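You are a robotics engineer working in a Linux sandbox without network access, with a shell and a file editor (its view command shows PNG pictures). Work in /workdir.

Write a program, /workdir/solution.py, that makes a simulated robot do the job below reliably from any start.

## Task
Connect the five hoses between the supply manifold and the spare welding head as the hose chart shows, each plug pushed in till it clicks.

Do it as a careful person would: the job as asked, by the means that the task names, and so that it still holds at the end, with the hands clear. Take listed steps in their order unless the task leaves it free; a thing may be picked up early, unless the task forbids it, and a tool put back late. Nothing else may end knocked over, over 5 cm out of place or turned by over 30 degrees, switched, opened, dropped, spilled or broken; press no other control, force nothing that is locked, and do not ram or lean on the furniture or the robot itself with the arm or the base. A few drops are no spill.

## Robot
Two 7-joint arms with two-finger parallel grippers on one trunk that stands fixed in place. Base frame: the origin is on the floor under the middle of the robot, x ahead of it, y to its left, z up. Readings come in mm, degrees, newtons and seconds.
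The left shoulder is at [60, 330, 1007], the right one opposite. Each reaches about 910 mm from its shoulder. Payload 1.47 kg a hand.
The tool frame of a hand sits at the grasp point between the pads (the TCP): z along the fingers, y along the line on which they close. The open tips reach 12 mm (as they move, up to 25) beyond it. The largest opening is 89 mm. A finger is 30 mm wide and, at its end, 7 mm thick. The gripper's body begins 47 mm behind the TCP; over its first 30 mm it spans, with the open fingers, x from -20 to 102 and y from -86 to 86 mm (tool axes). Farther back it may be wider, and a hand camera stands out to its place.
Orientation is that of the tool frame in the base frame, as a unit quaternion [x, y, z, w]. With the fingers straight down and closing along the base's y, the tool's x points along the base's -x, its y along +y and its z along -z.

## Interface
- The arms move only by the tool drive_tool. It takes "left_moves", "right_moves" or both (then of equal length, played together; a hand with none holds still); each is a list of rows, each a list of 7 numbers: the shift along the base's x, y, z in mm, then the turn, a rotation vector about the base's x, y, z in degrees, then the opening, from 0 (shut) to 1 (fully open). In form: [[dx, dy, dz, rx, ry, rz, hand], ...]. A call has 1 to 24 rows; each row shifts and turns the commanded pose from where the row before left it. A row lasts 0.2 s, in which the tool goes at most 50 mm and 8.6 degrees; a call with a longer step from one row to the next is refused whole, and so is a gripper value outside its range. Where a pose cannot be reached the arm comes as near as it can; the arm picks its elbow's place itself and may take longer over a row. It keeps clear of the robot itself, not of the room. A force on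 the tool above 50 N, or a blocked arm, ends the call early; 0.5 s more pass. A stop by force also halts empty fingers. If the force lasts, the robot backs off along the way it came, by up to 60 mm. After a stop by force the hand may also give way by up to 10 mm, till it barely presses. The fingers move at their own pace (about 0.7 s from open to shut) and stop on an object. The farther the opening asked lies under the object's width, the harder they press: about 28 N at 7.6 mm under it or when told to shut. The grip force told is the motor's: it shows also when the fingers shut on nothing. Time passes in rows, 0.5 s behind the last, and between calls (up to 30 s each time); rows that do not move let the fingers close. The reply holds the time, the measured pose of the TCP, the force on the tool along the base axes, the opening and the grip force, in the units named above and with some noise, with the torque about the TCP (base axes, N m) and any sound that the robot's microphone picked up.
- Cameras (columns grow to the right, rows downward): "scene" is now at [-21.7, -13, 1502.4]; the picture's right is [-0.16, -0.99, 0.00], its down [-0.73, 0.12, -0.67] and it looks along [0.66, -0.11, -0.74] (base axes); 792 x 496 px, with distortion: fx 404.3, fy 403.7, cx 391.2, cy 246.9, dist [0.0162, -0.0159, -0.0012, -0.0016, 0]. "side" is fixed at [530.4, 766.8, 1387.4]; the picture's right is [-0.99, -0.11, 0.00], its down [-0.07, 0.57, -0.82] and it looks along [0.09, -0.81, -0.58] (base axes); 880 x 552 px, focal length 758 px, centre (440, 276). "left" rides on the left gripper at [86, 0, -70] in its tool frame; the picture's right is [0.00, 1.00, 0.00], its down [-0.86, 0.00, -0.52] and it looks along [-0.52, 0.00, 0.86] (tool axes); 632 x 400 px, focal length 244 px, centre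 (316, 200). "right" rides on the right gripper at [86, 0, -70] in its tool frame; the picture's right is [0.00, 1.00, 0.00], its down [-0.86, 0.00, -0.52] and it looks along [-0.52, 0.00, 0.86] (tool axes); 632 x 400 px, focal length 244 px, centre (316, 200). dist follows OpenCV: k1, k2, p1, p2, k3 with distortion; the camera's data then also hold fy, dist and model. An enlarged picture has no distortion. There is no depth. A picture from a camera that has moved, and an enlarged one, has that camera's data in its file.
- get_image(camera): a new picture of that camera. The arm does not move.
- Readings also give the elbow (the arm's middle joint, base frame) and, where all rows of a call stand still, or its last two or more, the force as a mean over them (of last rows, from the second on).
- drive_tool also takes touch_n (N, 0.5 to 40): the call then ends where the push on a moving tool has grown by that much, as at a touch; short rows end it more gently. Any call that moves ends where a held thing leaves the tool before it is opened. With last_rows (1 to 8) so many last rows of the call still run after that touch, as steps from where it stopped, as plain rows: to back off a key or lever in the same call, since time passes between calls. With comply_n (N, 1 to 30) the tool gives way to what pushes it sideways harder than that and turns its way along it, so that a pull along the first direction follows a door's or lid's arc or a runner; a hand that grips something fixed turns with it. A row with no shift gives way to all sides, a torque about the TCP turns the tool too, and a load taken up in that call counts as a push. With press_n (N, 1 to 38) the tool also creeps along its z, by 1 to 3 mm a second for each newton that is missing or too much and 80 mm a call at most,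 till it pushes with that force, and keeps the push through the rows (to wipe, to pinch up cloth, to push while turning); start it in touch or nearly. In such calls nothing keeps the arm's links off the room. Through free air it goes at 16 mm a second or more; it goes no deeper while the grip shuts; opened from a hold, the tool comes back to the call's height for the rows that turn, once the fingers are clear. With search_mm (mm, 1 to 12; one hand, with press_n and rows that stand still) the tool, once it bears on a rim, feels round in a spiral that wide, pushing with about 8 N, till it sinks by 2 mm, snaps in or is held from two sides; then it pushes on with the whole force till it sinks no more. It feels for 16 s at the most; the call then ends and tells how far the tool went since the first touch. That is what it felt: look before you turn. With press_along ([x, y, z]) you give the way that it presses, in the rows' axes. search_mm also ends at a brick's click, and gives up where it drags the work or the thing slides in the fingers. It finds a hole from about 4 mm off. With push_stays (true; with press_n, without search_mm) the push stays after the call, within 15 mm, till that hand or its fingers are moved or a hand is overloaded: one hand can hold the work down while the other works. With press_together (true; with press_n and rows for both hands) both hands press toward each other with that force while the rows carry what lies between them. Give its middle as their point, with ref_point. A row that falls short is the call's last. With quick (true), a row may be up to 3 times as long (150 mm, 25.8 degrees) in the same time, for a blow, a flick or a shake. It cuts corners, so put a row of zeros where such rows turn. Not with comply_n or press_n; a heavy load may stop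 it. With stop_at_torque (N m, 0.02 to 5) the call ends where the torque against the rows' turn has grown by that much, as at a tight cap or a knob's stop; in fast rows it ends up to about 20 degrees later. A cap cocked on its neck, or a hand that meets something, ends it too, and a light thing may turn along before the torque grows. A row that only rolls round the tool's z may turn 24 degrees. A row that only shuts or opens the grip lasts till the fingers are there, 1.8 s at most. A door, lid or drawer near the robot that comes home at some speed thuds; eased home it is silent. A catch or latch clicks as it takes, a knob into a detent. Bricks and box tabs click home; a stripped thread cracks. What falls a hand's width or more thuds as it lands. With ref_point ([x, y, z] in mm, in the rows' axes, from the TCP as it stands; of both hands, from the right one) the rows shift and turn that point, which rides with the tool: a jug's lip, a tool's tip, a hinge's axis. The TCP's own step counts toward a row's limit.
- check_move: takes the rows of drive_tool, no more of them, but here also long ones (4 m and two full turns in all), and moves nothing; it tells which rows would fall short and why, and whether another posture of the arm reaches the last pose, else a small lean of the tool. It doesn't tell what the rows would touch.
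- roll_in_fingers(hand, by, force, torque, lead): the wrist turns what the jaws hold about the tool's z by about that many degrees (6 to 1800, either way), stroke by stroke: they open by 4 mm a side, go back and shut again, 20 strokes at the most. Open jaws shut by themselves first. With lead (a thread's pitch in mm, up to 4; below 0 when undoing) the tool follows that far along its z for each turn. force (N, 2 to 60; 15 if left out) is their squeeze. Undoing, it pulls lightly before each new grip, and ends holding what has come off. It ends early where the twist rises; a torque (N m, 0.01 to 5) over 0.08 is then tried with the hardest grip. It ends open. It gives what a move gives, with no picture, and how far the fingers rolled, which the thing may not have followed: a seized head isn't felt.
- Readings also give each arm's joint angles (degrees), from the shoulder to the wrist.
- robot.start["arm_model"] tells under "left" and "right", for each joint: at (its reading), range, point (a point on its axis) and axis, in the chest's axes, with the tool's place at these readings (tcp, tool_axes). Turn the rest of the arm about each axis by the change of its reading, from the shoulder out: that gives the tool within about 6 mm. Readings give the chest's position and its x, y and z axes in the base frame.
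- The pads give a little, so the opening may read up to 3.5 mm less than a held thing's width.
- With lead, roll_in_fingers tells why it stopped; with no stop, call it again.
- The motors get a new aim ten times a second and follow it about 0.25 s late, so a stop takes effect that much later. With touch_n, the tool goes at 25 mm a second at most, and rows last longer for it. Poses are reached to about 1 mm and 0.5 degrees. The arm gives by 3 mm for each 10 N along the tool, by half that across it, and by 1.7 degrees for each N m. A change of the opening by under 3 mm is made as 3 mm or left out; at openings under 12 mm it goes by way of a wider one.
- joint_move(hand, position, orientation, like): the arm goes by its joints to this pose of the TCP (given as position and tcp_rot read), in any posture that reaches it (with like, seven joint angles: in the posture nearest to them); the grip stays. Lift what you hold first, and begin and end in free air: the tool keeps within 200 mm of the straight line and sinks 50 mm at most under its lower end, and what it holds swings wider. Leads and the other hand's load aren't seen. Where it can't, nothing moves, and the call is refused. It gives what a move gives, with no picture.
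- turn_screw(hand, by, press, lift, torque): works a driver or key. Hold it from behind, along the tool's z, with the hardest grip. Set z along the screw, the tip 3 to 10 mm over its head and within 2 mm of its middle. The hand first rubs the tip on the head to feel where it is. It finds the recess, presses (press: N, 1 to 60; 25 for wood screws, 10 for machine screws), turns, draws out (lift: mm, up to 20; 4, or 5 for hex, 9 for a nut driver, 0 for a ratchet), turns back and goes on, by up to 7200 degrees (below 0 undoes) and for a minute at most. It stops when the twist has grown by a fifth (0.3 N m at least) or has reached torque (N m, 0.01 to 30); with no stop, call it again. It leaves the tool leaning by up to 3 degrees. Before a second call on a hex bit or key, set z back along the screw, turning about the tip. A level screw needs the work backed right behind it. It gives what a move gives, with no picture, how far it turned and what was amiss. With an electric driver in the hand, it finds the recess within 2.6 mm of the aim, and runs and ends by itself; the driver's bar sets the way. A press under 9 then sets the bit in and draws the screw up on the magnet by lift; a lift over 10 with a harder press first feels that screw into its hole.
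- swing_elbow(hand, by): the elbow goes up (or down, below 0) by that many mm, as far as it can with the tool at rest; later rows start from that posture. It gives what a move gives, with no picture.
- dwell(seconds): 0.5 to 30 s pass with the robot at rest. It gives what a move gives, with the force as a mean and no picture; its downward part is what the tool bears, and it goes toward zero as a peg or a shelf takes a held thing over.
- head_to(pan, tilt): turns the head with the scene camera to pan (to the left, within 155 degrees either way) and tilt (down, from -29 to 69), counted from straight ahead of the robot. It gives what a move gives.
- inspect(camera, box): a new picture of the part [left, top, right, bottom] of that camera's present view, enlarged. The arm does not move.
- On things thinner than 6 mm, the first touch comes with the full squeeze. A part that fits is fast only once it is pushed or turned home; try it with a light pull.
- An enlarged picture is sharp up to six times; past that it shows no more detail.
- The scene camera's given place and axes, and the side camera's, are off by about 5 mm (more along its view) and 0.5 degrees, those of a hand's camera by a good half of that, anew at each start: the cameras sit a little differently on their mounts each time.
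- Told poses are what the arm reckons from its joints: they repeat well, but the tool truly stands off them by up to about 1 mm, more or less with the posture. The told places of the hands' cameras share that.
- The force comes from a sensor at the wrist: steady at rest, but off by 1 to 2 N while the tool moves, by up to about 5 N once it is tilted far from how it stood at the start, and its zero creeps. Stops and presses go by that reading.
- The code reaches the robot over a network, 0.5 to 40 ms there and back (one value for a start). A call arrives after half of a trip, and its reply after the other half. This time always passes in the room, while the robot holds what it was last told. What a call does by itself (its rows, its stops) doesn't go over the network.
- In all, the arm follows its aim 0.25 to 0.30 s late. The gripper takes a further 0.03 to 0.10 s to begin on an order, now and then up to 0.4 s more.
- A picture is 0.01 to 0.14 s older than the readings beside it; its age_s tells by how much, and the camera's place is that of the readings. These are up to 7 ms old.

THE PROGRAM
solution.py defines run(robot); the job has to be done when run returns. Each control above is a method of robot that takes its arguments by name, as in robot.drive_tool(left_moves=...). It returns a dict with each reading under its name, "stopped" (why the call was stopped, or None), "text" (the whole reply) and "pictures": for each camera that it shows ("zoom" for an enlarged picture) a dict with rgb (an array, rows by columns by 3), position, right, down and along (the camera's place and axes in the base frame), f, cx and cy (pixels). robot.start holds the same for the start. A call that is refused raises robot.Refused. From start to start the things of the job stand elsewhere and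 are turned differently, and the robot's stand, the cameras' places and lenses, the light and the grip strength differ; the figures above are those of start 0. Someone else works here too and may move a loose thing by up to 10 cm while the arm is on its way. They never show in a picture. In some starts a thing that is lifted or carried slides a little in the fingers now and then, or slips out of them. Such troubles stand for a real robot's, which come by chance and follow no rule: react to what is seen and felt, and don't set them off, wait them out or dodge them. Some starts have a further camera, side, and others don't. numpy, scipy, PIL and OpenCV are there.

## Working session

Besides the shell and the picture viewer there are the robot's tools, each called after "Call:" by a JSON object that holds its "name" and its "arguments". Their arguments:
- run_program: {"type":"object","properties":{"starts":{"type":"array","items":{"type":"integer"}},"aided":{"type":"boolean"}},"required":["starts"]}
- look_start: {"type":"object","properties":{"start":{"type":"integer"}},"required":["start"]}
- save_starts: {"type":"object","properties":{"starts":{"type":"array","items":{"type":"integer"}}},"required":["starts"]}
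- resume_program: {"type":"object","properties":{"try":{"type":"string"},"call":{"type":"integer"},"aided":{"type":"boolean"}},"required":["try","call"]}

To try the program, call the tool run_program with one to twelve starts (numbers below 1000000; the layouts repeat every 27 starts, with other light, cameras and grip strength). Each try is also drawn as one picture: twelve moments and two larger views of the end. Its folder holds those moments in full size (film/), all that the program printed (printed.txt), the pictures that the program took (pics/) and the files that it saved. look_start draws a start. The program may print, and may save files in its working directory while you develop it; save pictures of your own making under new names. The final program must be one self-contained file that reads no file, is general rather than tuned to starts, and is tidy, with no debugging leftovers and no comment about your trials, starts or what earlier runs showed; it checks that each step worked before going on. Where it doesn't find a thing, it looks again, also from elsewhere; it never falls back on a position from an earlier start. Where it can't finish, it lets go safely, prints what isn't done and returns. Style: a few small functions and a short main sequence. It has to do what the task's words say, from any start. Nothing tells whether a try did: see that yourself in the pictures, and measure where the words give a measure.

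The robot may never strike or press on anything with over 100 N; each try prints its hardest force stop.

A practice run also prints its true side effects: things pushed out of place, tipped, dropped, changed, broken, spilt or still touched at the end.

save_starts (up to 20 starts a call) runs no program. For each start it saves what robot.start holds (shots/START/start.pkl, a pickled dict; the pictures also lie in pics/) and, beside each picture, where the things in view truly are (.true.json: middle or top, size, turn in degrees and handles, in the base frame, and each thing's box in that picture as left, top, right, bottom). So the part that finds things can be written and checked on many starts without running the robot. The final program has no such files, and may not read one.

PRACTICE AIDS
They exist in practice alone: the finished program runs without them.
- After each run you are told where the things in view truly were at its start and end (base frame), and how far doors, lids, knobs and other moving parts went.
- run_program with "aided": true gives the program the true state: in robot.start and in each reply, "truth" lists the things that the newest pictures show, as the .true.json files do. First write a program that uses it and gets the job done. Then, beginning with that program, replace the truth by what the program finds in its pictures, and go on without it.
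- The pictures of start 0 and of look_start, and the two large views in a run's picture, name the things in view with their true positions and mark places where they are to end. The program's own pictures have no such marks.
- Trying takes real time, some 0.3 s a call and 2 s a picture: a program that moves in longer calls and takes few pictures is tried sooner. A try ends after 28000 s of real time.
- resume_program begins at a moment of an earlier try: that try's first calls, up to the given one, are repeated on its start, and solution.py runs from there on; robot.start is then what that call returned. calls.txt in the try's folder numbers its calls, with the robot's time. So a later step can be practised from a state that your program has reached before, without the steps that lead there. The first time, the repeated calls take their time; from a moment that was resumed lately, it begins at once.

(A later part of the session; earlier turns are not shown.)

Call:
{"name": "run_program", "arguments": {"starts": [0,1,2,3,5,6], "aided": true}}

```text
start 0: the program ran to its end; ended at 131 s after 79 calls; force stops 0; side effects: none; picture: runs/018_start0/film.png
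truly, at the start (base frame, mm): blue hose middle [695.0, 156.0, 746.0]; blue hose plug middle [771.0, 22.0, 747.0], turned -30.0 degrees; blue hose plug middle [731.0, 43.0, 747.0], turned 149.0 degrees; red hose middle [672.0, -244.0, 744.0]; red hose plug middle [634.0, -102.0, 747.0], turned -150.0 degrees; red hose plug middle [673.0, -79.0, 747.0], turned 37.0 degrees; green hose middle [630.0, 154.0, 744.0]; green hose plug middle [686.0, -1.0, 747.0], turned -36.0 degrees; green hose plug middle [641.0, -11.0, 747.0], turned -126.0 degrees; yellow hose middle [570.0, -135.0, 744.0]; yellow hose plug middle [525.0, 23.0, 747.0], turned 48.0 degrees; yellow hose plug middle [570.0, 29.0, 747.0], turned 151.0 degrees; white hose middle [781.0, -374.0, 744.0]; white hose plug middle [625.0, -425.0, 747.0], turned -92.0 degrees; white hose plug middle [617.0, -380.0, 747.0], turned 100.0 degrees
truly, at the end (base frame, mm): blue hose middle [695.0, 156.0, 746.0]; blue hose plug middle [771.0, 22.0, 747.0], turned -30.0 degrees; blue hose plug middle [731.0, 43.0, 747.0], turned 149.0 degrees; red hose middle [672.0, -244.0, 744.0]; red hose plug middle [634.0, -102.0, 747.0], turned -150.0 degrees; red hose plug middle [673.0, -79.0, 747.0], turned 37.0 degrees; green hose middle [630.0, 154.0, 744.0]; green hose plug middle [686.0, -1.0, 747.0], turned -36.0 degrees; green hose plug middle [641.0, -11.0, 747.0], turned -126.0 degrees; yellow hose middle [538.0, 87.0, 765.0]; yellow hose plug middle [566.0, 259.0, 747.0], turned -24.0 degrees; yellow hose plug middle [718.0, 124.0, 798.0], turned -90.0 degrees; white hose middle [781.0, -374.0, 744.0]; white hose plug middle [625.0, -425.0, 747.0], turned -92.0 degrees; white hose plug middle [617.0, -380.0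, 747.0], turned 100.0 degrees
3   99.9] -> [339.1, 480.3, 999.5] F[0.1, -0.3, 0.0] gap88.7 q[-12, -33, -14, 141, -8, 71, -21] 
      .65 t115 r n1 d[1.2 0.3 0.7] -> [340.6, -480.2, 1000.6] F[-0.2, -0.1, 0.1] gap26.4 q[-72, -39, 34, 139, 22, 76, -49] 
      .66 inspect {'camera': 'scene', 'box': [124, 175, 418, 307]} p18 [('y', [718.0, 124.0, 798.0], 90)]
      .67 inspect {'camera': 'scene', 'box': [363, 175, 657, 307]} p19 [('y', [718.0, 124.0, 798.0], 90)]
  #67 t115 best_spot -> Spot(1.4 yellow left [520. 143. 743.] az64 lean0 Plug([566. 254. 747.] [0.383, 0.924, 0.0] 1.04))
      .68 t119 l n10 d[ 141.  -337.1 -120.1] -> [480.5, 142.9, 880.0] F[0.1, 0.1, 0.0] gap88.7 q[-27, -9, 51, 149, -32, 11, 56] 
      .69 get_image {'camera': 'left'} p20 [('y', [718.0, 124.0, 798.0], 90)]
setback: no place to grip the yellow hose where it was seen
      .70 t120 l n1 d[ 0.  0. 20.] -> [480.3, 143.9, 899.9] F[-0.2, -0.4, 0.4] gap88.7 q[-18, -12, 44, 150, -21, 13, 46] 
      .71 t122 l n10 d[-140.3  336.1  100.1] -> [339.8, 479.2, 999.4] F[0.1, -0.4, 0.0] gap88.7 q[-13, -32, -12, 140, -7, 72, -21] 
      .72 t123 r n1 d[-0.6  0.2 -0.6] -> [341.0, -480.4, 999.5] F[-0.2, 0.1, 0.2] gap26.4 q[-72, -39, 34, 139, 22, 76, -49] 
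      .73 inspect {'camera': 'scene', 'box': [124, 175, 418, 307]} p21 [('y', [718.0, 124.0, 798.0], 90)]
      .74 inspect {'camera': 'scene', 'box': [363, 175, 657, 307]} p22 [('y', [718.0, 124.0, 798.0], 90)]
  #74 t123 best_spot -> Spot(3.7 yellow left [533. 173. 743.] az64 lean0 Plug([564. 252. 747.] [0.383, 0.924, 0.0] 1.04))
      .75 t127 l n10 d[ 153.5 -306.2 -120. ] -> [493.8, 172.5, 879.8] F[0.2, 0.0, 0.2] gap88.7 q[-26, -8, 45, 150, -31, 9, 50] 
      .76 get_image {'camera': 'left'} p23 [('y', [718.0, 124.0, 798.0], 90)]
setback: no place to grip the yellow hose where it was seen
      .77 t128 l n1 d[ 0.   0.  20.2] -> [493.0, 173.7, 899.6] F[-0.1, 0.1, -0.1] gap88.7 q[-18, -11, 39, 150, -20, 12, 41] 
      .78 t130 l n9 d[-153.   306.3  100.4] -> [339.9, 478.3, 1000.8] F[0.2, -0.1, 0.0] gap88.7 q[-12, -32, -13, 140, -7, 72, -21] 
      .79 t131 r n1 d[-1.   0.4  0.5] -> [338.9, -479.9, 999.5] F[0.0, 0.0, 0.2] gap26.4 q[-71, -39, 34, 139, 22, 76, -49] 
not done: blue hose to COOL IN
not done: blue hose to WATER OUT
not done: red hose to COOL OUT
not done: red hose to WATER BACK
not done: green hose to NOZZLE
not done: green hose to ARGON
not done: yellow hose to JET AIR
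not done: white hose to PURGE
not done: white hose to DRY AIR
END calls 79 clock 131.2 real 281

start 1: the program ran to its end; ended at 230 s after 108 calls; force stops 0; side effects: yellow hose a on the floor; yellow hose b on the floor; picture: runs/018_start1/film.png
truly, at the start (base frame, mm): blue hose middle [622.0, 285.0, 744.0]; blue hose plug middle [690.0, 135.0, 747.0], turned -123.0 degrees; blue hose plug middle [646.0, 122.0, 747.0], turned -21.0 degrees; red hose middle [655.0, -107.0, 744.0]; red hose plug middle [576.0, 41.0, 747.0], turned -175.0 degrees; red hose plug middle [622.0, 46.0, 747.0], turned 7.0 degrees; green hose middle [528.0, 337.0, 744.0]; green hose plug middle [575.0, 179.0, 747.0], turned -131.0 degrees; green hose plug middle [529.0, 172.0, 747.0], turned -29.0 degrees; yellow hose middle [642.0, -200.0, 744.0]; yellow hose plug middle [556.0, -67.0, 747.0], turned -147.0 degrees; yellow hose plug middle [594.0, -40.0, 747.0], turned 37.0 degrees; white hose middle [762.0, -518.0, 744.0]; white hose plug middle [604.0, -469.0, 747.0], turned 66.0 degrees; white hose plug middle [624.0, -428.0, 747.0], turned 67.0 degrees
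truly, at the end (base frame, mm): blue hose middle [545.0, -78.0, 769.0]; blue hose plug middle [660.0, 38.0, 748.0], turned -62.0 degrees; blue hose plug middle [718.0, -64.0, 798.0], turned -90.0 degrees; red hose middle [662.0, -107.0, 744.0]; red hose plug middle [605.0, 47.0, 747.0], turned 4.0 degrees; red hose plug middle [625.0, 45.0, 747.0], turned -176.0 degrees; green hose middle [528.0, 337.0, 744.0]; green hose plug middle [574.0, 179.0, 747.0], turned 8.0 degrees; green hose plug middle [529.0, 172.0, 747.0], turned 5.0 degrees; yellow hose middle [480.0, -41.0, 15.0]; yellow hose plug middle [347.0, -35.0, 7.0], turned -45.0 degrees; yellow hose plug middle [311.0, -61.0, 9.0], turned -80.0 degrees; white hose middle [762.0, -518.0, 744.0]; white hose plug middle [604.0, -469.0, 747.0], turned 66.0 degrees; white hose plug middle [624.0, -428.0, 747.0], turned 67.0 degrees
gap25.6 q[-21, -31, -6, 140, -3, 71, -25] 
      .93 inspect {'camera': 'scene', 'box': [115, 172, 419, 309]} p23 [('b', [718.0, -64.0, 798.0], 91)]
      .94 inspect {'camera': 'scene', 'box': [362, 173, 666, 309]} p24 [('b', [718.0, -64.0, 798.0], 91)]
  #94 t193 best_spot -> Spot(8.0 blue left [666.  78. 743.] az-172 lean-0 None)
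      .95 t198 l n13 d[ 285.8 -404.1 -120.9] -> [626.4, 78.1, 880.8] F[0.4, 0.9, -0.8] gap88.8 q[-86, -82, 88, 110, 90, 60, -18] 
      .96 get_image {'camera': 'left'} p25 [('b', [718.0, -64.0, 798.0], 91)]
      .97 t204 l n24 d[61.4  6.8  7.9] -> [688.7, 84.6, 886.5] F[0.5, 0.2, -0.6] gap23.7 q[-132, -72, 100, 51, 73, 98, -143] 
      .98 t205 l n4 d[10.2  1.1  1.3] -> [699.2, 86.6, 888.2] F[0.3, 0.5, -1.1] gap23.7 q[-130, -72, 100, 52, 70, 94, -166] 
      .99 t207 l n4 d[ -1.2  -0.6 -73.2] -> [697.7, 86.0, 815.0] F[0.3, 0.3, -0.4] gap23.7 q[-127, -78, 100, 58, 75, 88, -169] 
      .100 t212 l n24 d[  0.3   0.  -54.4] T4 -> [697.4, 85.5, 765.0] F[0.5, 0.6, 0.2] gap23.7 q[-127, -82, 103, 59, 77, 84, -170] ['stopped in row 23 (left hand): TOUCH; the ']
      .101 t212 l n1 d[0. 0. 0.] -> [697.4, 85.5, 765.0] F[0.5, 0.4, 0.2] gap23.7 q[-127, -82, 103, 59, 77, 84, -170] 
      .102 t213 l n1 d[0. 0. 0.] -> [697.4, 85.6, 765.0] F[0.4, 0.5, -0.2] gap5.1 q[-127, -82, 103, 59, 77, 84, -170] 
  #102 t213 pick_hose -> Spot(11.9 blue left [698.  86. 743.] az-165 lean-0 None)
      .103 t215 l n3 d[ 0.  0. 20.] T7 -> [698.1, 86.0, 783.3] F[0.7, 0.4, -4.0] gap5.1 q[-127, -81, 102, 59, 76, 85, -169] 
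      .104 t222 l n16 d[-128.1  -90.    11.7] T7 -> [569.7, -3.4, 796.2] F[0.6, 0.6, -0.4] gap5.1 q[-98, -76, 99, 87, 76, 83, -168] 
      .105 t222 l n1 d[0. 0. 0.] -> [569.7, -3.4, 796.2] F[0.5, 0.6, -0.4] gap26.4 q[-98, -76, 99, 87, 76, 83, -168] 
      .106 t224 l n5 d[ 0.5  0.1 80. ] -> [570.1, -4.0, 876.1] F[0.4, 0.3, -0.5] gap26.4 q[-98, -70, 94, 83, 70, 89, -166] 
      .107 t225 l n1 d[ 0.   0.  23.9] -> [570.0, -4.1, 899.8] F[0.3, 0.4, -0.6] gap26.4 q[-99, -68, 93, 82, 68, 91, -165] 
      .108 t230 l n24 d[-230.   484.1  100.2] -> [339.1, 481.0, 1001.4] F[0.4, 0.5, -0.3] gap26.4 q[-114, -72, 51, 135, 50, 102, -79] 
not done: blue hose to COOL IN
not done: red hose to COOL OUT
not done: red hose to WATER BACK
not done: green hose to NOZZLE
not done: green hose to ARGON
not done: yellow hose to CROSS JET
not done: yellow hose to JET AIR
not done: white hose to PURGE
not done: white hose to DRY AIR
END calls 108 clock 230.0 real 485

start 2: the program ran to its end; ended at 275 s after 136 calls; force stops 0; side effects: none; picture: runs/018_start2/film.png
truly, at the start (base frame, mm): blue hose middle [700.0, 157.0, 744.0]; blue hose plug middle [788.0, 16.0, 747.0], turned 5.0 degrees; blue hose plug middle [742.0, 11.0, 747.0], turned -173.0 degrees; red hose middle [594.0, -140.0, 744.0]; red hose plug middle [595.0, 25.0, 747.0], turned 117.0 degrees; red hose plug middle [641.0, 18.0, 747.0], turned 60.0 degrees; green hose middle [698.0, 242.0, 746.0]; green hose plug middle [688.0, 74.0, 747.0], turned -3.0 degrees; green hose plug middle [649.0, 100.0, 747.0], turned 125.0 degrees; yellow hose middle [675.0, -256.0, 745.0]; yellow hose plug middle [655.0, -93.0, 747.0], turned -1.0 degrees; yellow hose plug middle [692.0, -93.0, 747.0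], turned 0.0 degrees; white hose middle [739.0, -340.0, 744.0]; white hose plug middle [608.0, -442.0, 747.0], turned 124.0 degrees; white hose plug middle [585.0, -395.0, 747.0], turned 26.0 degrees
truly, at the end (base frame, mm): blue hose middle [700.0, 157.0, 744.0]; blue hose plug middle [788.0, 16.0, 747.0], turned 4.0 degrees; blue hose plug middle [742.0, 11.0, 747.0], turned -170.0 degrees; red hose middle [553.0, -114.0, 770.0]; red hose plug middle [673.0, 9.0, 747.0], turned -48.0 degrees; red hose plug middle [718.0, -112.0, 798.0], turned -90.0 degrees; green hose middle [698.0, 242.0, 746.0]; green hose plug middle [688.0, 74.0, 747.0], turned 3.0 degrees; green hose plug middle [650.0, 99.0, 747.0], turned 118.0 degrees; yellow hose middle [674.0, -256.0, 745.0]; yellow hose plug middle [653.0, -92.0, 747.0], turned -1.0 degrees; yellow hose plug middle [692.0, -93.0, 747.0], turned 1.0 degrees; white hose middle [739.0, -340.0, 744.0]; white hose plug middle [608.0, -442.0, 747.0], turned 124.0 degrees; white hose plug middle [585.0, -395.0, 747.0], turned 9.0 degrees
11.0] F[-0.8, -0.3, -0.2] gap33.6 q[64, 69, -106, 77, -99, -80, 162] 
      .124 inspect {'camera': 'left', 'box': [338, 92, 592, 268]} p29 [('r', [659.0, -3.0, 918.0], 86), ('r', [718.0, -112.0, 798.0], 90)]
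  #124 t250 fit_sleeve -> Plug([653.75  -3.27 915.3 ] [0.996, -0.033, -0.084] 0.69)
  #124 t250 fit_sleeve -> Plug([653.75  -3.27 915.3 ] [0.996, -0.034, -0.086] 0.65)
  #124 t250 fit_sleeve -> Plug([661.7   -5.69 911.54] [0.496, -0.47, -0.73] 0.75)
      .125 t255 r n23 d[ 49.5 -35.7 -55.9] T7 -> [617.6, -58.6, 854.4] F[-0.8, -0.7, -0.5] gap5.1 q[-156, -66, 142, 67, 94, 114, -112] 
      .126 t257 l n3 d[   0.4 -119.2    0.4] -> [605.6, 56.0, 1011.5] F[-0.4, -0.4, 0.4] gap33.6 q[60, 75, -113, 61, -91, -87, 176] ['left hand out of reach, approached as far as the arm can: row 2 (row 2: joint 7 at its end']
      .127 inspect {'camera': 'left', 'box': [260, 93, 512, 269]} p30 [('r', [640.0, -4.0, 928.0], 146), ('r', [718.0, -112.0, 798.0], 90)]
      .128 t258 l n2 d[-0.1 64.  -0.1] -> [605.2, 119.9, 1010.9] F[-0.2, -0.8, 0.0] gap33.6 q[64, 70, -106, 77, -98, -81, 161] 
      .129 inspect {'camera': 'left', 'box': [338, 90, 591, 268]} p31 [('r', [640.0, -3.0, 928.0], 146), ('r', [718.0, -112.0, 798.0], 90)]
setback: the red plug is not seen in the air
      .130 t261 l n12 d[-265.2  360.1  -10.9] -> [339.5, 480.1, 999.9] F[0.1, 0.1, -0.8] gap33.6 q[49, 37, -108, 116, -144, -79, 109] 
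      .131 t265 r n17 d[0. 0. 0.] T7 -> [618.4, -58.5, 854.7] F[-0.5, 0.0, -0.4] gap5.1 q[-109, -62, 107, 82, 59, 79, -61] 
      .132 t268 r n7 d[ -0.8  -0.1 -64.7] T7 -> [617.3, -58.7, 790.0] F[-0.2, -0.1, -0.5] gap5.1 q[-110, -67, 112, 84, 63, 73, -63] 
      .133 t269 r n1 d[0. 0. 0.] -> [617.2, -58.7, 790.1] F[-0.1, -0.3, -0.4] gap26.4 q[-110, -67, 111, 84, 63, 73, -62] 
      .134 t271 r n5 d[ 0.3  0.2 80. ] -> [617.7, -58.4, 870.4] F[-0.1, -0.1, -0.4] gap26.4 q[-109, -61, 107, 81, 58, 80, -60] 
      .135 t272 r n2 d[ 0.   0.  29.6] -> [618.1, -59.2, 900.3] F[-0.1, -0.2, -0.2] gap26.4 q[-110, -59, 105, 79, 56, 83, -59] 
      .136 t275 r n13 d[-278.1 -420.8   99.7] -> [339.0, -480.1, 999.9] F[-0.2, -0.1, 0.1] gap26.4 q[-93, -52, 47, 138, 35, 85, -64] 
not done: blue hose to COOL IN
not done: blue hose to WATER OUT
not done: red hose to COOL OUT
not done: green hose to NOZZLE
not done: green hose to ARGON
not done: yellow hose to CROSS JET
not done: yellow hose to JET AIR
not done: white hose to PURGE
not done: white hose to DRY AIR
END calls 136 clock 275.0 real 581

start 3: the program ran to its end; ended at 190 s after 98 calls; force stops 0; side effects: none; picture: runs/018_start3/film.png
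truly, at the start (base frame, mm): blue hose middle [701.0, 126.0, 744.0]; blue hose plug middle [803.0, 14.0, 747.0], turned -19.0 degrees; blue hose plug middle [759.0, 28.0, 747.0], turned 163.0 degrees; red hose middle [702.0, -197.0, 744.0]; red hose plug middle [641.0, -57.0, 747.0], turned -147.0 degrees; red hose plug middle [679.0, -31.0, 747.0], turned 38.0 degrees; green hose middle [554.0, 305.0, 744.0]; green hose plug middle [597.0, 146.0, 747.0], turned -35.0 degrees; green hose plug middle [551.0, 141.0, 747.0], turned -127.0 degrees; yellow hose middle [596.0, -90.0, 744.0]; yellow hose plug middle [631.0, 55.0, 747.0], turned 177.0 degrees; yellow hose plug middle [677.0, 54.0, 747.0], turned 1.0 degrees; white hose middle [729.0, -350.0, 744.0]; white hose plug middle [602.0, -452.0, 747.0], turned -74.0 degrees; white hose plug middle [576.0, -414.0, 747.0], turned -86.0 degrees
truly, at the end (base frame, mm): blue hose middle [703.0, 127.0, 744.0]; blue hose plug middle [803.0, 14.0, 747.0], turned -19.0 degrees; blue hose plug middle [759.0, 26.0, 747.0], turned -101.0 degrees; red hose middle [702.0, -197.0, 744.0]; red hose plug middle [641.0, -57.0, 747.0], turned -146.0 degrees; red hose plug middle [679.0, -31.0, 747.0], turned 38.0 degrees; green hose middle [558.0, 308.0, 744.0]; green hose plug middle [599.0, 147.0, 747.0], turned -173.0 degrees; green hose plug middle [583.0, 150.0, 747.0], turned -158.0 degrees; yellow hose middle [561.0, 177.0, 757.0]; yellow hose plug middle [667.0, 76.0, 747.0], turned 67.0 degrees; yellow hose plug middle [718.0, 124.0, 798.0], turned 99.0 degrees; white hose middle [729.0, -350.0, 744.0]; white hose plug middle [602.0, -452.0, 747.0], turned -74.0 degrees; white hose plug middle [576.0, -414.0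, 747.0], turned -86.0 degrees
3.7 q[-5, 29, 33, 96, -17, 60, -12] 
      .84 t165 l n4 d[  0.6  -0.7 -73.6] -> [599.1, 113.6, 815.5] F[-0.4, -0.2, 0.0] gap23.7 q[-3, 35, 29, 100, -21, 51, -10] 
      .85 t168 l n24 d[ -1.    0.6 -54.9] T4 -> [597.9, 113.0, 776.4] F[-0.3, 0.1, 0.2] gap23.7 q[-2, 39, 27, 100, -23, 46, -8] ['stopped in row 13 (left hand): TOUCH; the ']
setback: something is in the way of the yellow hose
      .86 t169 l n5 d[  0.    0.  123.6] -> [597.4, 114.0, 899.5] F[-0.3, 0.2, -0.1] gap23.7 q[-4, 28, 32, 96, -16, 61, -13] 
      .87 t172 l n12 d[-257.4  366.   100.5] -> [340.2, 479.7, 1000.1] F[-0.1, -0.7, -0.2] gap23.7 q[-34, -32, 5, 140, 3, 71, -30] 
      .88 t173 r n1 d[-1.1  0.6  0.6] -> [340.1, -480.3, 1000.2] F[-0.5, 0.7, -0.1] gap26.5 q[-154, 45, 138, 139, -28, 79, 0] 
      .89 inspect {'camera': 'scene', 'box': [141, 180, 416, 304]} p23 [('y', [718.0, 124.0, 798.0], 89)]
      .90 inspect {'camera': 'scene', 'box': [365, 180, 640, 304]} p24 [('y', [718.0, 124.0, 798.0], 89)]
  #90 t173 best_spot -> Spot(7.8 yellow left [605. 110. 743.] az-38 lean-0 Plug([666.  78. 747.] [0.924, -0.383, 0.0] 1.05))
      .91 t178 l n12 d[ 225.1 -369.9 -120.7] -> [566.9, 109.9, 878.3] F[-0.2, -0.5, -0.1] gap88.4 q[-25, 17, 51, 127, -62, 26, 74] 
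      .92 get_image {'camera': 'left'} p25 [('y', [718.0, 124.0, 798.0], 89)]
      .93 t181 l n11 d[33.2  2.3 11.7] -> [598.7, 111.8, 890.6] F[-0.2, -0.7, 0.2] gap24.4 q[-25, 42, 61, 94, -39, 68, 3] 
      .94 t182 l n4 d[  1.4   0.4 -75.6] -> [599.8, 112.3, 815.3] F[-0.1, -0.2, -0.2] gap24.4 q[-22, 48, 56, 97, -45, 60, 6] 
      .95 t185 l n24 d[  0.3  -0.1 -54.7] T4 -> [601.5, 112.6, 775.6] F[-0.1, -0.3, 1.0] gap24.4 q[-21, 52, 53, 97, -48, 57, 7] ['stopped in row 13 (left hand): TOUCH; the ']
setback: something is in the way of the yellow hose
      .96 t187 l n5 d[  0.    0.  124.4] -> [600.4, 113.0, 899.9] F[-0.2, 0.0, -0.4] gap24.4 q[-25, 42, 62, 93, -38, 69, 2] 
      .97 t190 l n12 d[-260.4  367.   100.1] -> [339.7, 479.5, 999.0] F[-0.5, -0.3, 0.1] gap24.4 q[-140, 55, 132, 138, -38, 87, 10] 
      .98 t190 r n1 d[-0.1  0.3 -0.2] -> [340.0, -479.8, 999.4] F[-0.6, 0.8, 0.0] gap26.5 q[-154, 45, 138, 139, -28, 79, 0] 
not done: blue hose to COOL IN
not done: blue hose to WATER OUT
not done: red hose to COOL OUT
not done: red hose to WATER BACK
not done: green hose to NOZZLE
not done: green hose to ARGON
not done: yellow hose to JET AIR
not done: white hose to PURGE
not done: white hose to DRY AIR
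END calls 98 clock 190.3 real 369

start 5: the program ran to its end; ended at 231 s after 108 calls; force stops 0; side effects: none; picture: runs/018_start5/film.png
truly, at the start (base frame, mm): blue hose middle [701.0, 283.0, 744.0]; blue hose plug middle [688.0, 116.0, 747.0], turned -135.0 degrees; blue hose plug middle [645.0, 132.0, 747.0], turned 166.0 degrees; red hose middle [696.0, -224.0, 744.0]; red hose plug middle [647.0, -81.0, 747.0], turned -155.0 degrees; red hose plug middle [687.0, -58.0, 747.0], turned -179.0 degrees; green hose middle [512.0, 243.0, 743.0]; green hose plug middle [568.0, 88.0, 747.0], turned 12.0 degrees; green hose plug middle [523.0, 78.0, 747.0], turned 12.0 degrees; yellow hose middle [584.0, -223.0, 744.0]; yellow hose plug middle [543.0, -64.0, 747.0], turned 46.0 degrees; yellow hose plug middle [589.0, -59.0, 747.0], turned 149.0 degrees; white hose middle [722.0, -491.0, 744.0]; white hose plug middle [573.0, -421.0, 747.0], turned 84.0 degrees; white hose plug middle [598.0, -382.0, 747.0], turned -160.0 degrees
truly, at the end (base frame, mm): blue hose middle [701.0, 283.0, 744.0]; blue hose plug middle [688.0, 116.0, 747.0], turned -135.0 degrees; blue hose plug middle [645.0, 132.0, 747.0], turned 166.0 degrees; red hose middle [696.0, -224.0, 744.0]; red hose plug middle [647.0, -81.0, 747.0], turned -155.0 degrees; red hose plug middle [687.0, -58.0, 747.0], turned -179.0 degrees; green hose middle [513.0, 243.0, 743.0]; green hose plug middle [568.0, 88.0, 747.0], turned 12.0 degrees; green hose plug middle [527.0, 79.0, 747.0], turned 13.0 degrees; yellow hose middle [606.0, -42.0, 785.0]; yellow hose plug middle [718.0, -208.0, 798.0], turned 90.0 degrees; yellow hose plug middle [718.0, 124.0, 798.0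], turned -89.0 degrees; white hose middle [722.0, -491.0, 744.0]; white hose plug middle [573.0, -421.0, 747.0], turned 84.0 degrees; white hose plug middle [598.0, -382.0, 747.0], turned -160.0 degrees
[ 293.  -256.5 -120.2] -> [632.3, 224.5, 880.2] F[-0.3, 0.4, 0.3] gap88.7 q[-126, -45, 114, 96, -119, -42, 146] 
      .96 get_image {'camera': 'left'} p23 [('y', [718.0, -208.0, 798.0], 90), ('y', [718.0, 124.0, 798.0], 90)]
      .97 t213 l n19 d[17.5 -2.8 11.3] -> [644.2, 223.1, 889.0] F[-0.2, 0.2, 0.4] gap23.5 q[-163, -71, 126, 24, -127, -86, 94] ['left hand out of reach, approached as far as the arm can: row 17 (row 17: joint 6 at its e']
setback: the left hand did not arrive (out of reach)
      .98 t214 l n1 d[ 0.  0. 11.] -> [643.2, 223.3, 900.5] F[-0.3, -0.4, 0.8] gap23.5 q[-160, -70, 119, 28, -121, -87, 91] 
      .99 t217 l n14 d[-303.2  256.7   99.5] -> [339.8, 478.6, 999.3] F[0.0, 0.5, -0.1] gap23.5 q[-129, -34, 73, 116, -146, -78, 112] 
      .100 t218 r n1 d[-0.1 -0.7 -0.4] -> [340.2, -480.5, 999.3] F[-0.2, 0.0, 0.0] gap26.5 q[-62, -36, 28, 140, 16, 73, -44] 
      .101 inspect {'camera': 'scene', 'box': [116, 173, 419, 309]} p24 [('y', [718.0, -208.0, 798.0], 90), ('y', [718.0, 124.0, 798.0], 90)]
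      .102 inspect {'camera': 'scene', 'box': [362, 173, 665, 309]} p25 [('y', [718.0, -208.0, 798.0], 90), ('y', [718.0, 124.0, 798.0], 90)]
  #102 t218 best_spot -> Spot(3.8 blue left [675. 253. 743.] az-94 lean15 Plug([646. 138. 747.] [-0.383, -0.924, 0.0] 1.05))
      .103 t222 l n10 d[ 296.  -226.  -119.9] -> [636.8, 253.6, 879.2] F[1.0, 0.4, 0.1] gap88.4 q[-126, -54, 103, 98, -104, -52, 135] 
      .104 get_image {'camera': 'left'} p26 [('y', [718.0, -208.0, 798.0], 90), ('y', [718.0, 124.0, 798.0], 90)]
      .105 t226 l n19 d[ 12.7 -35.3  12.2] -> [644.9, 224.9, 888.3] F[-0.1, 0.3, 0.4] gap24.5 q[-158, -77, 94, 32, -95, -93, 93] ['left hand out of reach, approached as far as the arm can: row 16 (row 16: joint 6 at its e']
setback: the left hand did not arrive (out of reach)
      .106 t226 l n1 d[ 0.   0.  11.7] -> [643.5, 225.6, 899.6] F[-0.3, 0.2, 0.0] gap24.5 q[-161, -76, 94, 26, -94, -94, 96] 
      .107 t230 l n13 d[-303.5  254.4  100.4] -> [342.4, 479.2, 1000.1] F[-0.2, 0.3, 0.4] gap24.5 q[-134, -44, 70, 117, -138, -83, 103] 
      .108 t231 r n1 d[-0.2  0.5  0.7] -> [340.2, -479.3, 1000.6] F[-0.3, -0.2, -0.2] gap26.5 q[-62, -36, 28, 140, 16, 74, -44] 
not done: blue hose to COOL IN
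not done: blue hose to WATER OUT
not done: red hose to COOL OUT
not done: red hose to WATER BACK
not done: green hose to NOZZLE
not done: green hose to ARGON
not done: white hose to PURGE
not done: white hose to DRY AIR
END calls 108 clock 231.3 real 476

start 6: the program ran to its end; ended at 174 s after 92 calls; force stops 0; side effects: none; picture: runs/018_start6/film.png
truly, at the start (base frame, mm): blue hose middle [709.0, 242.0, 744.0]; blue hose plug middle [716.0, 74.0, 747.0], turned -23.0 degrees; blue hose plug middle [673.0, 90.0, 747.0], turned 160.0 degrees; red hose middle [603.0, -122.0, 744.0]; red hose plug middle [552.0, 36.0, 747.0], turned 168.0 degrees; red hose plug middle [597.0, 28.0, 747.0], turned -9.0 degrees; green hose middle [504.0, 268.0, 743.0]; green hose plug middle [560.0, 113.0, 747.0], turned 12.0 degrees; green hose plug middle [515.0, 103.0, 747.0], turned 13.0 degrees; yellow hose middle [535.0, -241.0, 744.0]; yellow hose plug middle [525.0, -76.0, 747.0], turned 161.0 degrees; yellow hose plug middle [571.0, -80.0, 747.0], turned -4.0 degrees; white hose middle [804.0, -371.0, 744.0]; white hose plug middle [671.0, -468.0, 747.0], turned 158.0 degrees; white hose plug middle [649.0, -428.0, 747.0], turned -99.0 degrees
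truly, at the end (base frame, mm): blue hose middle [709.0, 242.0, 744.0]; blue hose plug middle [716.0, 74.0, 747.0], turned -23.0 degrees; blue hose plug middle [673.0, 90.0, 747.0], turned 160.0 degrees; red hose middle [595.0, -122.0, 744.0]; red hose plug middle [590.0, 40.0, 747.0], turned -28.0 degrees; red hose plug middle [602.0, 28.0, 747.0], turned 165.0 degrees; green hose middle [504.0, 268.0, 743.0]; green hose plug middle [561.0, 113.0, 747.0], turned 12.0 degrees; green hose plug middle [525.0, 107.0, 747.0], turned 18.0 degrees; yellow hose middle [521.0, 110.0, 672.0]; yellow hose plug middle [510.0, 103.0, 418.0], turned -84.0 degrees; yellow hose plug middle [718.0, 124.0, 798.0], turned -89.0 degrees; white hose middle [804.0, -371.0, 744.0]; white hose plug middle [671.0, -468.0, 747.0], turned 158.0 degrees; white hose plug middle [649.0, -428.0, 747.0], turned -99.0 degrees
] 
      .77 t150 r n4 d[  0.8  -0.1 -74.3] -> [591.6, -78.6, 814.5] F[0.0, -0.1, -0.1] gap23.5 q[-23, 56, 65, 94, -54, 67, -45] 
      .78 t155 r n24 d[ -0.1  -0.9 -53.9] T4 -> [591.5, -80.4, 765.0] F[-0.6, 0.2, 0.3] gap23.5 q[-21, 59, 60, 95, -57, 62, -44] ['stopped in row 22 (right hand): TOUCH; the']
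      .79 t156 r n1 d[0. 0. 0.] -> [591.5, -80.4, 765.0] F[-0.7, 0.1, 0.1] gap23.5 q[-21, 59, 60, 95, -57, 62, -44] 
      .80 t157 r n1 d[0. 0. 0.] -> [591.5, -80.4, 765.0] F[-0.3, 0.1, -0.1] gap10.8 q[-21, 59, 60, 95, -57, 62, -44] 
setback: the fingers closed to 10.8 mm instead of on the red hose
      .81 t158 l n1 d[-0.5  0.9  0.7] -> [340.4, 480.3, 1000.4] F[0.2, -0.3, -0.3] gap26.0 q[-137, 58, 131, 137, -40, 89, 12] 
      .82 t158 r n1 d[0. 0. 0.] -> [591.5, -80.4, 765.0] F[-0.4, 0.0, -0.5] gap25.5 q[-21, 59, 60, 95, -57, 62, -44] 
      .83 t160 r n4 d[ 0.2  0.  80. ] -> [591.9, -80.4, 844.9] F[-0.5, 0.0, -0.2] gap25.5 q[-23, 52, 66, 94, -50, 69, -47] 
      .84 t161 r n3 d[ 0.   0.  55.1] -> [591.6, -80.9, 900.5] F[-0.7, 0.2, -0.5] gap25.5 q[-24, 49, 70, 91, -47, 75, -49] 
      .85 t165 r n15 d[-251.6 -399.1   99.5] -> [339.3, -479.5, 999.1] F[-0.4, 0.3, -0.4] gap25.5 q[-140, 55, 132, 137, -38, 87, 9] 
      .86 inspect {'camera': 'scene', 'box': [170, 188, 413, 297]} p21 [('y', [718.0, 124.0, 798.0], 90)]
      .87 inspect {'camera': 'scene', 'box': [368, 188, 611, 297]} p22 [('y', [718.0, 124.0, 798.0], 90)]
  #87 t165 best_spot -> Spot(11.5 yellow left [596. 120. 743.] az7 lean0 None)
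      .88 t169 l n11 d[ 216.1 -360.3 -121. ] -> [555.4, 119.4, 878.7] F[0.3, -0.5, 0.2] gap88.8 q[-100, -13, 125, 135, -11, 11, 38] 
      .89 get_image {'camera': 'left'} p23 [('y', [718.0, 124.0, 798.0], 90)]
setback: no place to grip the yellow hose where it was seen
      .90 t170 l n1 d[ 0.   0.  21.3] -> [555.7, 119.4, 900.6] F[0.0, -0.5, -0.2] gap88.8 q[-95, -10, 119, 134, -16, 14, 41] 
      .91 t173 l n11 d[-215.7  360.6   99.4] -> [339.7, 480.3, 999.4] F[-0.4, -0.3, -0.1] gap88.8 q[-134, 60, 130, 137, -42, 91, 14] 
      .92 t174 r n1 d[ 0.7 -0.5  0.9] -> [340.4, -479.5, 999.9] F[-0.8, 0.1, -0.5] gap25.5 q[-140, 55, 132, 137, -38, 87, 10] 
not done: blue hose to COOL IN
not done: blue hose to WATER OUT
not done: red hose to COOL OUT
not done: red hose to WATER BACK
not done: green hose to NOZZLE
not done: green hose to ARGON
not done: yellow hose to JET AIR
not done: white hose to PURGE
not done: white hose to DRY AIR
END calls 92 clock 173.7 real 339
```

```bash
cd /workdir; for d in runs/018_*; do echo == $d; grep -v '^      \.' $d/printed.txt | cut -c1-210; done
```

```text
== runs/018_start0
  #8 t14 find_row -> [733.5 222.5 798. ]
  #10 t17 camera_error -> [-0.5   1.25 -1.  ]
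  #14 t20 fit_ports -> Block([724.6  219.23 799.12] yaw -0.37)
  #16 t23 fit_ports -> Block([730.08 222.09 808.69] yaw 0.32)
  #16 t23 find_row -> [ 742.5 -155.   798. ]
  #18 t26 camera_error -> [ 2.    0.5  -1.25]
  #22 t28 fit_ports -> Block([ 725.71 -160.6   797.62] yaw -0.08)
  #24 t32 fit_ports -> Block([ 734.12 -157.83  806.85] yaw 0.30)
  #26 t32 best_spot -> Spot(0.0 yellow right [585. -72. 743.] az98 lean0 Plug([570.  20. 747.] [-0.131, 0.991, 0.0] 1.05))
  #33 t51 pick_hose -> Spot(3.0 yellow right [ 592. -102.  743.] az100 lean0 Plug([573.31  24.42 747.  ] [-0.131, 0.991, 0.0] 0.89))
  #41 t70 fit_sleeve -> Plug([653.39   2.54 907.22] [0.984, -0.009, -0.175] 0.92)
  #47 t80 take_plug -> Plug([ 9.85  0.   15.62] [0.866, 0.0, 0.5] 0.92)
  #50 t89 fit_sleeve -> Plug([675.99 124.27 799.66] [1.0, -0.006, 0.002] 0.92)
  #50 t89 recheck_plug -> Plug([ 9.65  0.03 15.24] [0.866, 0.0, 0.5] 0.92)
  #54 t99 push_home -> True
  #60 t106 best_spot -> Spot(0.0 yellow left [530. 171. 743.] az66 lean0 Plug([566. 254. 747.] [0.383, 0.924, 0.0] 1.04))
setback: no place to grip the yellow hose where it was seen
  #67 t115 best_spot -> Spot(1.4 yellow left [520. 143. 743.] az64 lean0 Plug([566. 254. 747.] [0.383, 0.924, 0.0] 1.04))
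setback: no place to grip the yellow hose where it was seen
  #74 t123 best_spot -> Spot(3.7 yellow left [533. 173. 743.] az64 lean0 Plug([564. 252. 747.] [0.383, 0.924, 0.0] 1.04))
setback: no place to grip the yellow hose where it was seen
not done: blue hose to COOL IN
not done: blue hose to WATER OUT
not done: red hose to COOL OUT
not done: red hose to WATER BACK
not done: green hose to NOZZLE
not done: green hose to ARGON
not done: yellow hose to JET AIR
not done: white hose to PURGE
not done: white hose to DRY AIR
END calls 79 clock 131.2 real 281
== runs/018_start1
  #8 t14 find_row -> [714.  216.5 798. ]
  #10 t16 camera_error -> [0.25 1.   2.5 ]
  #14 t19 fit_ports -> Block([725.04 220.06 797.86] yaw -0.37)
  #16 t23 fit_ports -> Block([723.32 219.97 797.39] yaw 0.44)
  #16 t23 find_row -> [ 726. -155.  798.]
  #18 t26 camera_error -> [ 2.75 -2.5   2.25]
  #22 t28 fit_ports -> Block([ 724.71 -159.7   798.07] yaw 0.27)
  #24 t32 fit_ports -> Block([ 723.34 -159.79  800.03] yaw 0.40)
  #26 t32 best_spot -> Spot(0.0 blue left [619. 216. 743.] az-70 lean-0 Plug([644. 128. 747.] [0.259, -0.966, 0.0] 1.05))
  #33 t47 pick_hose -> Spot(1.4 blue left [611. 245. 743.] az-72 lean-0 Plug([646.58 128.43 747.  ] [0.259, -0.966, 0.0] 1.05))
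  #41 t67 fit_sleeve -> Plug([654.01   3.41 899.7 ] [0.987, -0.011, -0.159] 0.81)
  #47 t78 take_plug -> Plug([10.21  0.   15.34] [0.864, -0.0, 0.503] 0.81)
  #50 t85 fit_sleeve -> Plug([676.72 -64.88 798.51] [1.0, 0.001, -0.001] 0.92)
  #50 t85 recheck_plug -> Plug([10.09  0.29 14.52] [0.864, -0.0, 0.503] 0.92)
  #54 t108 push_home -> True
  #60 t116 best_spot -> Spot(4.3 blue right [607.  72. 743.] az13 lean0 Plug([708.  96. 747.] [0.991, 0.131, 0.0] 0.99))
setback: something is in the way of the blue hose
  #70 t134 best_spot -> Spot(0.5 yellow right [ 605. -151.  743.] az107 lean0 Plug([560. -74. 747.] [-0.609, 0.793, 0.0] 1.05))
  #77 t153 pick_hose -> Spot(2.6 yellow right [ 613. -182.  743.] az104 lean0 Plug([560.53 -72.59 747.  ] [-0.609, 0.793, 0.0] 0.94))
setback: the yellow plug is not seen in the air
  #94 t193 best_spot -> Spot(8.0 blue left [666.  78. 743.] az-172 lean-0 None)
  #102 t213 pick_hose -> Spot(11.9 blue left [698.  86. 743.] az-165 lean-0 None)
not done: blue hose to COOL IN
not done: red hose to COOL OUT
not done: red hose to WATER BACK
not done: green hose to NOZZLE
not done: green hose to ARGON
not done: yellow hose to CROSS JET
not done: yellow hose to JET AIR
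not done: white hose to PURGE
not done: white hose to DRY AIR
END calls 108 clock 230.0 real 485
== runs/018_start2
  #8 t14 find_row -> [706.5 213.5 798. ]
  #10 t17 camera_error -> [ 1.75  0.75 -0.5 ]
  #14 t20 fit_ports -> Block([725.27 220.63 796.73] yaw -0.01)
  #16 t23 fit_ports -> Block([707.93 214.54 805.94] yaw -0.19)
  #16 t23 find_row -> [ 714. -164.  798.]
  #18 t26 camera_error -> [-0.25 -1.5   3.5 ]
  #22 t29 fit_ports -> Block([ 726.19 -159.84  797.37] yaw 0.04)
  #24 t33 fit_ports -> Block([ 705.81 -165.61  806.95] yaw -0.18)
  #26 t33 best_spot -> Spot(0.0 red left [583. -73. 743.] az80 lean0 Plug([596.  18. 747.] [0.131, 0.991, 0.0] 1.05))
  #33 t53 pick_hose -> Spot(1.9 red left [629. -71. 743.] az80 lean0 Plug([640.74  15.13 747.  ] [0.131, 0.991, 0.0] 1.05))
  #41 t73 fit_sleeve -> Plug([651.38   3.86 919.72] [0.999, 0.013, 0.052] 0.98)
  #47 t85 take_plug -> Plug([10.55  0.   15.33] [0.865, 0.0, 0.501] 0.98)
  #50 t94 fit_sleeve -> Plug([ 678.72 -111.46  796.61] [1.0, 0.004, 0.001] 0.96)
  #50 t94 recheck_plug -> Plug([10.49 -0.48 16.25] [0.865, -0.0, 0.501] 0.96)
  #54 t103 push_home -> True
  #60 t111 best_spot -> Spot(0.0 red right [580.  50. 743.] az46 lean0 Plug([640. 116. 747.] [0.707, 0.707, 0.0] 1.05))
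  #67 t129 pick_hose -> Spot(1.5 red right [556.  26. 743.] az39 lean0 Plug([641.6  113.74 747.  ] [0.707, 0.707, 0.0] 1.05))
  #75 t148 fit_sleeve -> Plug([655.92  -3.24 899.14] [0.96, -0.021, -0.28] 0.79)
  #75 t148 fit_sleeve -> Plug([656.    -3.23 899.14] [0.958, -0.023, -0.285] 0.81)
  #75 t148 fit_sleeve -> Plug([655.15  -3.24 899.37] [0.974, 0.011, -0.226] 0.73)
setback: the left hand did not arrive (out of reach)
  #85 t168 best_spot -> Spot(0.7 red right [592. -23. 743.] az34 lean0 Plug([664.  30. 747.] [0.793, 0.609, 0.0] 1.05))
  #92 t184 pick_hose -> Spot(2.0 red right [567. -40. 743.] az31 lean0 Plug([662.04  28.8  747.  ] [0.793, 0.609, 0.0] 1.05))
  #99 t198 fit_sleeve -> Plug([656.34  -0.   905.  ] [0.973, -0.002, -0.232] 0.83)
  #99 t198 fit_sleeve -> Plug([656.24  -0.01 904.99] [0.974, -0.001, -0.228] 0.83)
setback: the left hand did not arrive (out of reach)
  #109 t219 best_spot -> Spot(1.4 red right [596. -28. 743.] az33 lean0 Plug([670.  22. 747.] [0.866, 0.5, 0.0] 1.04))
  #116 t234 pick_hose -> Spot(4.5 red right [596. -27. 743.] az36 lean0 Plug([668.2   21.62 747.  ] [0.866, 0.5, 0.0] 1.04))
  #124 t250 fit_sleeve -> Plug([653.75  -3.27 915.3 ] [0.996, -0.033, -0.084] 0.69)
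  #124 t250 fit_sleeve -> Plug([653.75  -3.27 915.3 ] [0.996, -0.034, -0.086] 0.65)
  #124 t250 fit_sleeve -> Plug([661.7   -5.69 911.54] [0.496, -0.47, -0.73] 0.75)
setback: the red plug is not seen in the air
not done: blue hose to COOL IN
not done: blue hose to WATER OUT
not done: red hose to COOL OUT
not done: green hose to NOZZLE
not done: green hose to ARGON
not done: yellow hose to CROSS JET
not done: yellow hose to JET AIR
not done: white hose to PURGE
not done: white hose to DRY AIR
END calls 136 clock 275.0 real 581
== runs/018_start3
  #8 t14 find_row -> [715.5 215.  798. ]
  #10 t17 camera_error -> [-2.25  1.5  -0.25]
  #14 t19 fit_ports -> Block([726.35 219.74 798.52] yaw -0.02)
  #16 t23 fit_ports -> Block([726.68 219.07 795.25] yaw 0.43)
  #16 t23 find_row -> [ 727.5 -156.5  798. ]
  #18 t26 camera_error -> [ 3.25 -2.5   1.  ]
  #22 t28 fit_ports -> Block([ 726.16 -159.45  799.13] yaw 0.23)
  #24 t32 fit_ports -> Block([ 727.03 -161.14  797.83] yaw 0.38)
  #26 t32 best_spot -> Spot(6.8 yellow right [610. -60. 743.] az71 lean0 Plug([632.  48. 747.] [0.0, 1.0, 0.0] 1.00))
  #33 t49 pick_hose -> Spot(8.4 yellow right [608. -62. 743.] az70 lean0 Plug([633.5   50.42 747.  ] [0.0, 1.0, 0.0] 1.04))
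setback: the right hand did not arrive (stopped in row 8 (right hand): the held thing left the tool; the commanded pose is now the measured one)
  #41 t61 best_spot -> Spot(4.2 yellow right [637.  -1. 743.] az48 lean0 Plug([648.  66. 747.] [-0.131, 0.991, 0.0] 1.04))
  #48 t78 pick_hose -> Spot(6.7 yellow right [635.  -0. 743.] az49 lean0 Plug([646.62  67.5  747.  ] [-0.131, 0.991, 0.0] 1.04))
  #56 t97 fit_sleeve -> Plug([649.38  19.8  919.4 ] [0.826, 0.554, -0.103] 0.94)
  #61 t103 fit_sleeve -> Plug([656.46   0.87 910.04] [0.977, -0.019, -0.21] 0.92)
  #67 t117 take_plug -> Plug([ 9.37 -0.   16.14] [0.866, -0.0, 0.5] 0.92)
  #70 t126 fit_sleeve -> Plug([677.4  124.77 798.92] [1.0, -0.001, 0.0] 0.88)
  #70 t126 recheck_plug -> Plug([ 8.81  0.33 15.34] [0.866, 0.0, 0.5] 0.88)
  #74 t149 push_home -> True
  #80 t156 best_spot -> Spot(4.8 yellow left [605. 110. 743.] az-40 lean-0 Plug([666.  78. 747.] [0.924, -0.383, 0.0] 1.05))
setback: something is in the way of the yellow hose
  #90 t173 best_spot -> Spot(7.8 yellow left [605. 110. 743.] az-38 lean-0 Plug([666.  78. 747.] [0.924, -0.383, 0.0] 1.05))
setback: something is in the way of the yellow hose
not done: blue hose to COOL IN
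not done: blue hose to WATER OUT
not done: red hose to COOL OUT
not done: red hose to WATER BACK
not done: green hose to NOZZLE
not done: green hose to ARGON
not done: yellow hose to JET AIR
not done: white hose to PURGE
not done: white hose to DRY AIR
END calls 98 clock 190.3 real 369
== runs/018_start5
  #8 t14 find_row -> [708. 209. 798.]
  #10 t17 camera_error -> [-0.5   1.    2.25]
  #14 t20 fit_ports -> Block([725.35 219.45 797.44] yaw -0.43)
  #16 t24 fit_ports -> Block([723.17 213.35 793.12] yaw -0.31)
  #16 t24 find_row -> [ 717. -161.  798.]
  #18 t27 camera_error -> [-1.25 -2.25  0.25]
  #22 t30 fit_ports -> Block([ 725.8  -160.89  797.41] yaw -0.36)
  #24 t36 fit_ports -> Block([ 719.61 -166.94  794.51] yaw -0.34)
  #26 t36 best_spot -> Spot(0.0 yellow right [ 555. -164.  743.] az97 lean0 Plug([546. -72. 747.] [-0.131, 0.991, 0.0] 1.05))
  #33 t53 pick_hose -> Spot(0.7 yellow right [ 601. -158.  743.] az98 lean0 Plug([590.75 -66.49 747.  ] [-0.131, 0.991, 0.0] 1.05))
  #41 t73 fit_sleeve -> Plug([657.54   3.56 914.19] [0.999, -0.031, -0.021] 0.94)
  #47 t84 take_plug -> Plug([ 9.41 -0.   15.69] [0.867, -0.0, 0.499] 0.94)
  #50 t94 fit_sleeve -> Plug([676.98 123.15 797.9 ] [1.0, -0.006, -0.005] 0.92)
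  #50 t94 recheck_plug -> Plug([ 9.72  0.15 15.42] [0.867, 0.0, 0.499] 0.92)
  #54 t102 push_home -> True
  #60 t110 best_spot -> Spot(2.3 yellow left [527.  35. 743.] az106 lean0 Plug([496. 174. 747.] [-0.131, 0.991, 0.0] 1.05))
  #67 t128 pick_hose -> Spot(5.3 yellow left [527.  37. 743.] az106 lean0 Plug([494.91 175.2  747.  ] [-0.259, 0.966, 0.0] 1.01))
  #75 t148 fit_sleeve -> Plug([656.01 -11.05 880.18] [0.932, -0.048, -0.36] 0.90)
  #82 t162 take_plug -> Plug([ 8.66  0.   15.41] [0.866, -0.0, 0.5] 0.90)
  #85 t175 fit_sleeve -> Plug([ 674.78 -208.42  800.51] [1.0, -0.01, -0.001] 0.92)
  #85 t175 recheck_plug -> Plug([ 7.89  0.52 11.33] [0.866, -0.0, 0.5] 0.92)
  #89 t198 push_home -> True
  #94 t204 best_spot -> Spot(1.0 blue left [672. 223. 743.] az-95 lean8 Plug([646. 138. 747.] [-0.383, -0.924, 0.0] 1.05))
setback: the left hand did not arrive (out of reach)
  #102 t218 best_spot -> Spot(3.8 blue left [675. 253. 743.] az-94 lean15 Plug([646. 138. 747.] [-0.383, -0.924, 0.0] 1.05))
setback: the left hand did not arrive (out of reach)
not done: blue hose to COOL IN
not done: blue hose to WATER OUT
not done: red hose to COOL OUT
not done: red hose to WATER BACK
not done: green hose to NOZZLE
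not done: green hose to ARGON
not done: white hose to PURGE
not done: white hose to DRY AIR
END calls 108 clock 231.3 real 476
== runs/018_start6
  #8 t14 find_row -> [748.5 216.5 798. ]
  #10 t17 camera_error -> [ 1.25 -2.75 -0.75]
  #14 t19 fit_ports -> Block([725.06 219.67 796.44] yaw 0.03)
  #16 t23 fit_ports -> Block([736.83 213.89 817.1 ] yaw -0.09)
  #16 t23 find_row -> [ 757.5 -167.   798. ]
  #18 t26 camera_error -> [0.   0.5  2.25]
  #22 t28 fit_ports -> Block([ 724.75 -159.24  797.32] yaw 0.22)
  #24 t33 fit_ports -> Block([ 735.33 -166.15  817.91] yaw -0.13)
  #26 t33 best_spot -> Spot(0.0 yellow right [ 515. -174.  743.] az82 lean0 Plug([524. -82. 747.] [0.131, 0.991, 0.0] 1.04))
  #33 t49 pick_hose -> Spot(0.8 yellow right [ 563. -178.  743.] az88 lean0 Plug([568.97 -86.2  747.  ] [0.0, 1.0, 0.0] 1.02))
  #41 t69 fit_sleeve -> Plug([654.95   1.53 914.45] [1.0, 0.003, -0.019] 1.00)
  #47 t80 take_plug -> Plug([ 8.8   0.   15.12] [0.865, 0.0, 0.502] 1.00)
  #50 t90 fit_sleeve -> Plug([677.79 124.9  797.1 ] [1.0, 0.003, 0.002] 0.92)
  #50 t90 recheck_plug -> Plug([ 9.59  0.1  15.09] [0.865, 0.0, 0.502] 0.92)
  #54 t112 push_home -> True
  #59 t118 best_spot -> Spot(8.7 yellow left [596. 120. 743.] az0 lean0 None)
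setback: the fingers closed to 0.0 mm instead of on the yellow hose
  #73 t139 best_spot -> Spot(5.1 red right [561. -39. 743.] az123 lean0 Plug([550.  30. 747.] [0.131, 0.991, 0.0] 1.05))
setback: the fingers closed to 10.8 mm instead of on the red hose
  #87 t165 best_spot -> Spot(11.5 yellow left [596. 120. 743.] az7 lean0 None)
setback: no place to grip the yellow hose where it was seen
not done: blue hose to COOL IN
not done: blue hose to WATER OUT
not done: red hose to COOL OUT
not done: red hose to WATER BACK
not done: green hose to NOZZLE
not done: green hose to ARGON
not done: yellow hose to JET AIR
not done: white hose to PURGE
not done: white hose to DRY AIR
END calls 92 clock 173.7 real 339
```

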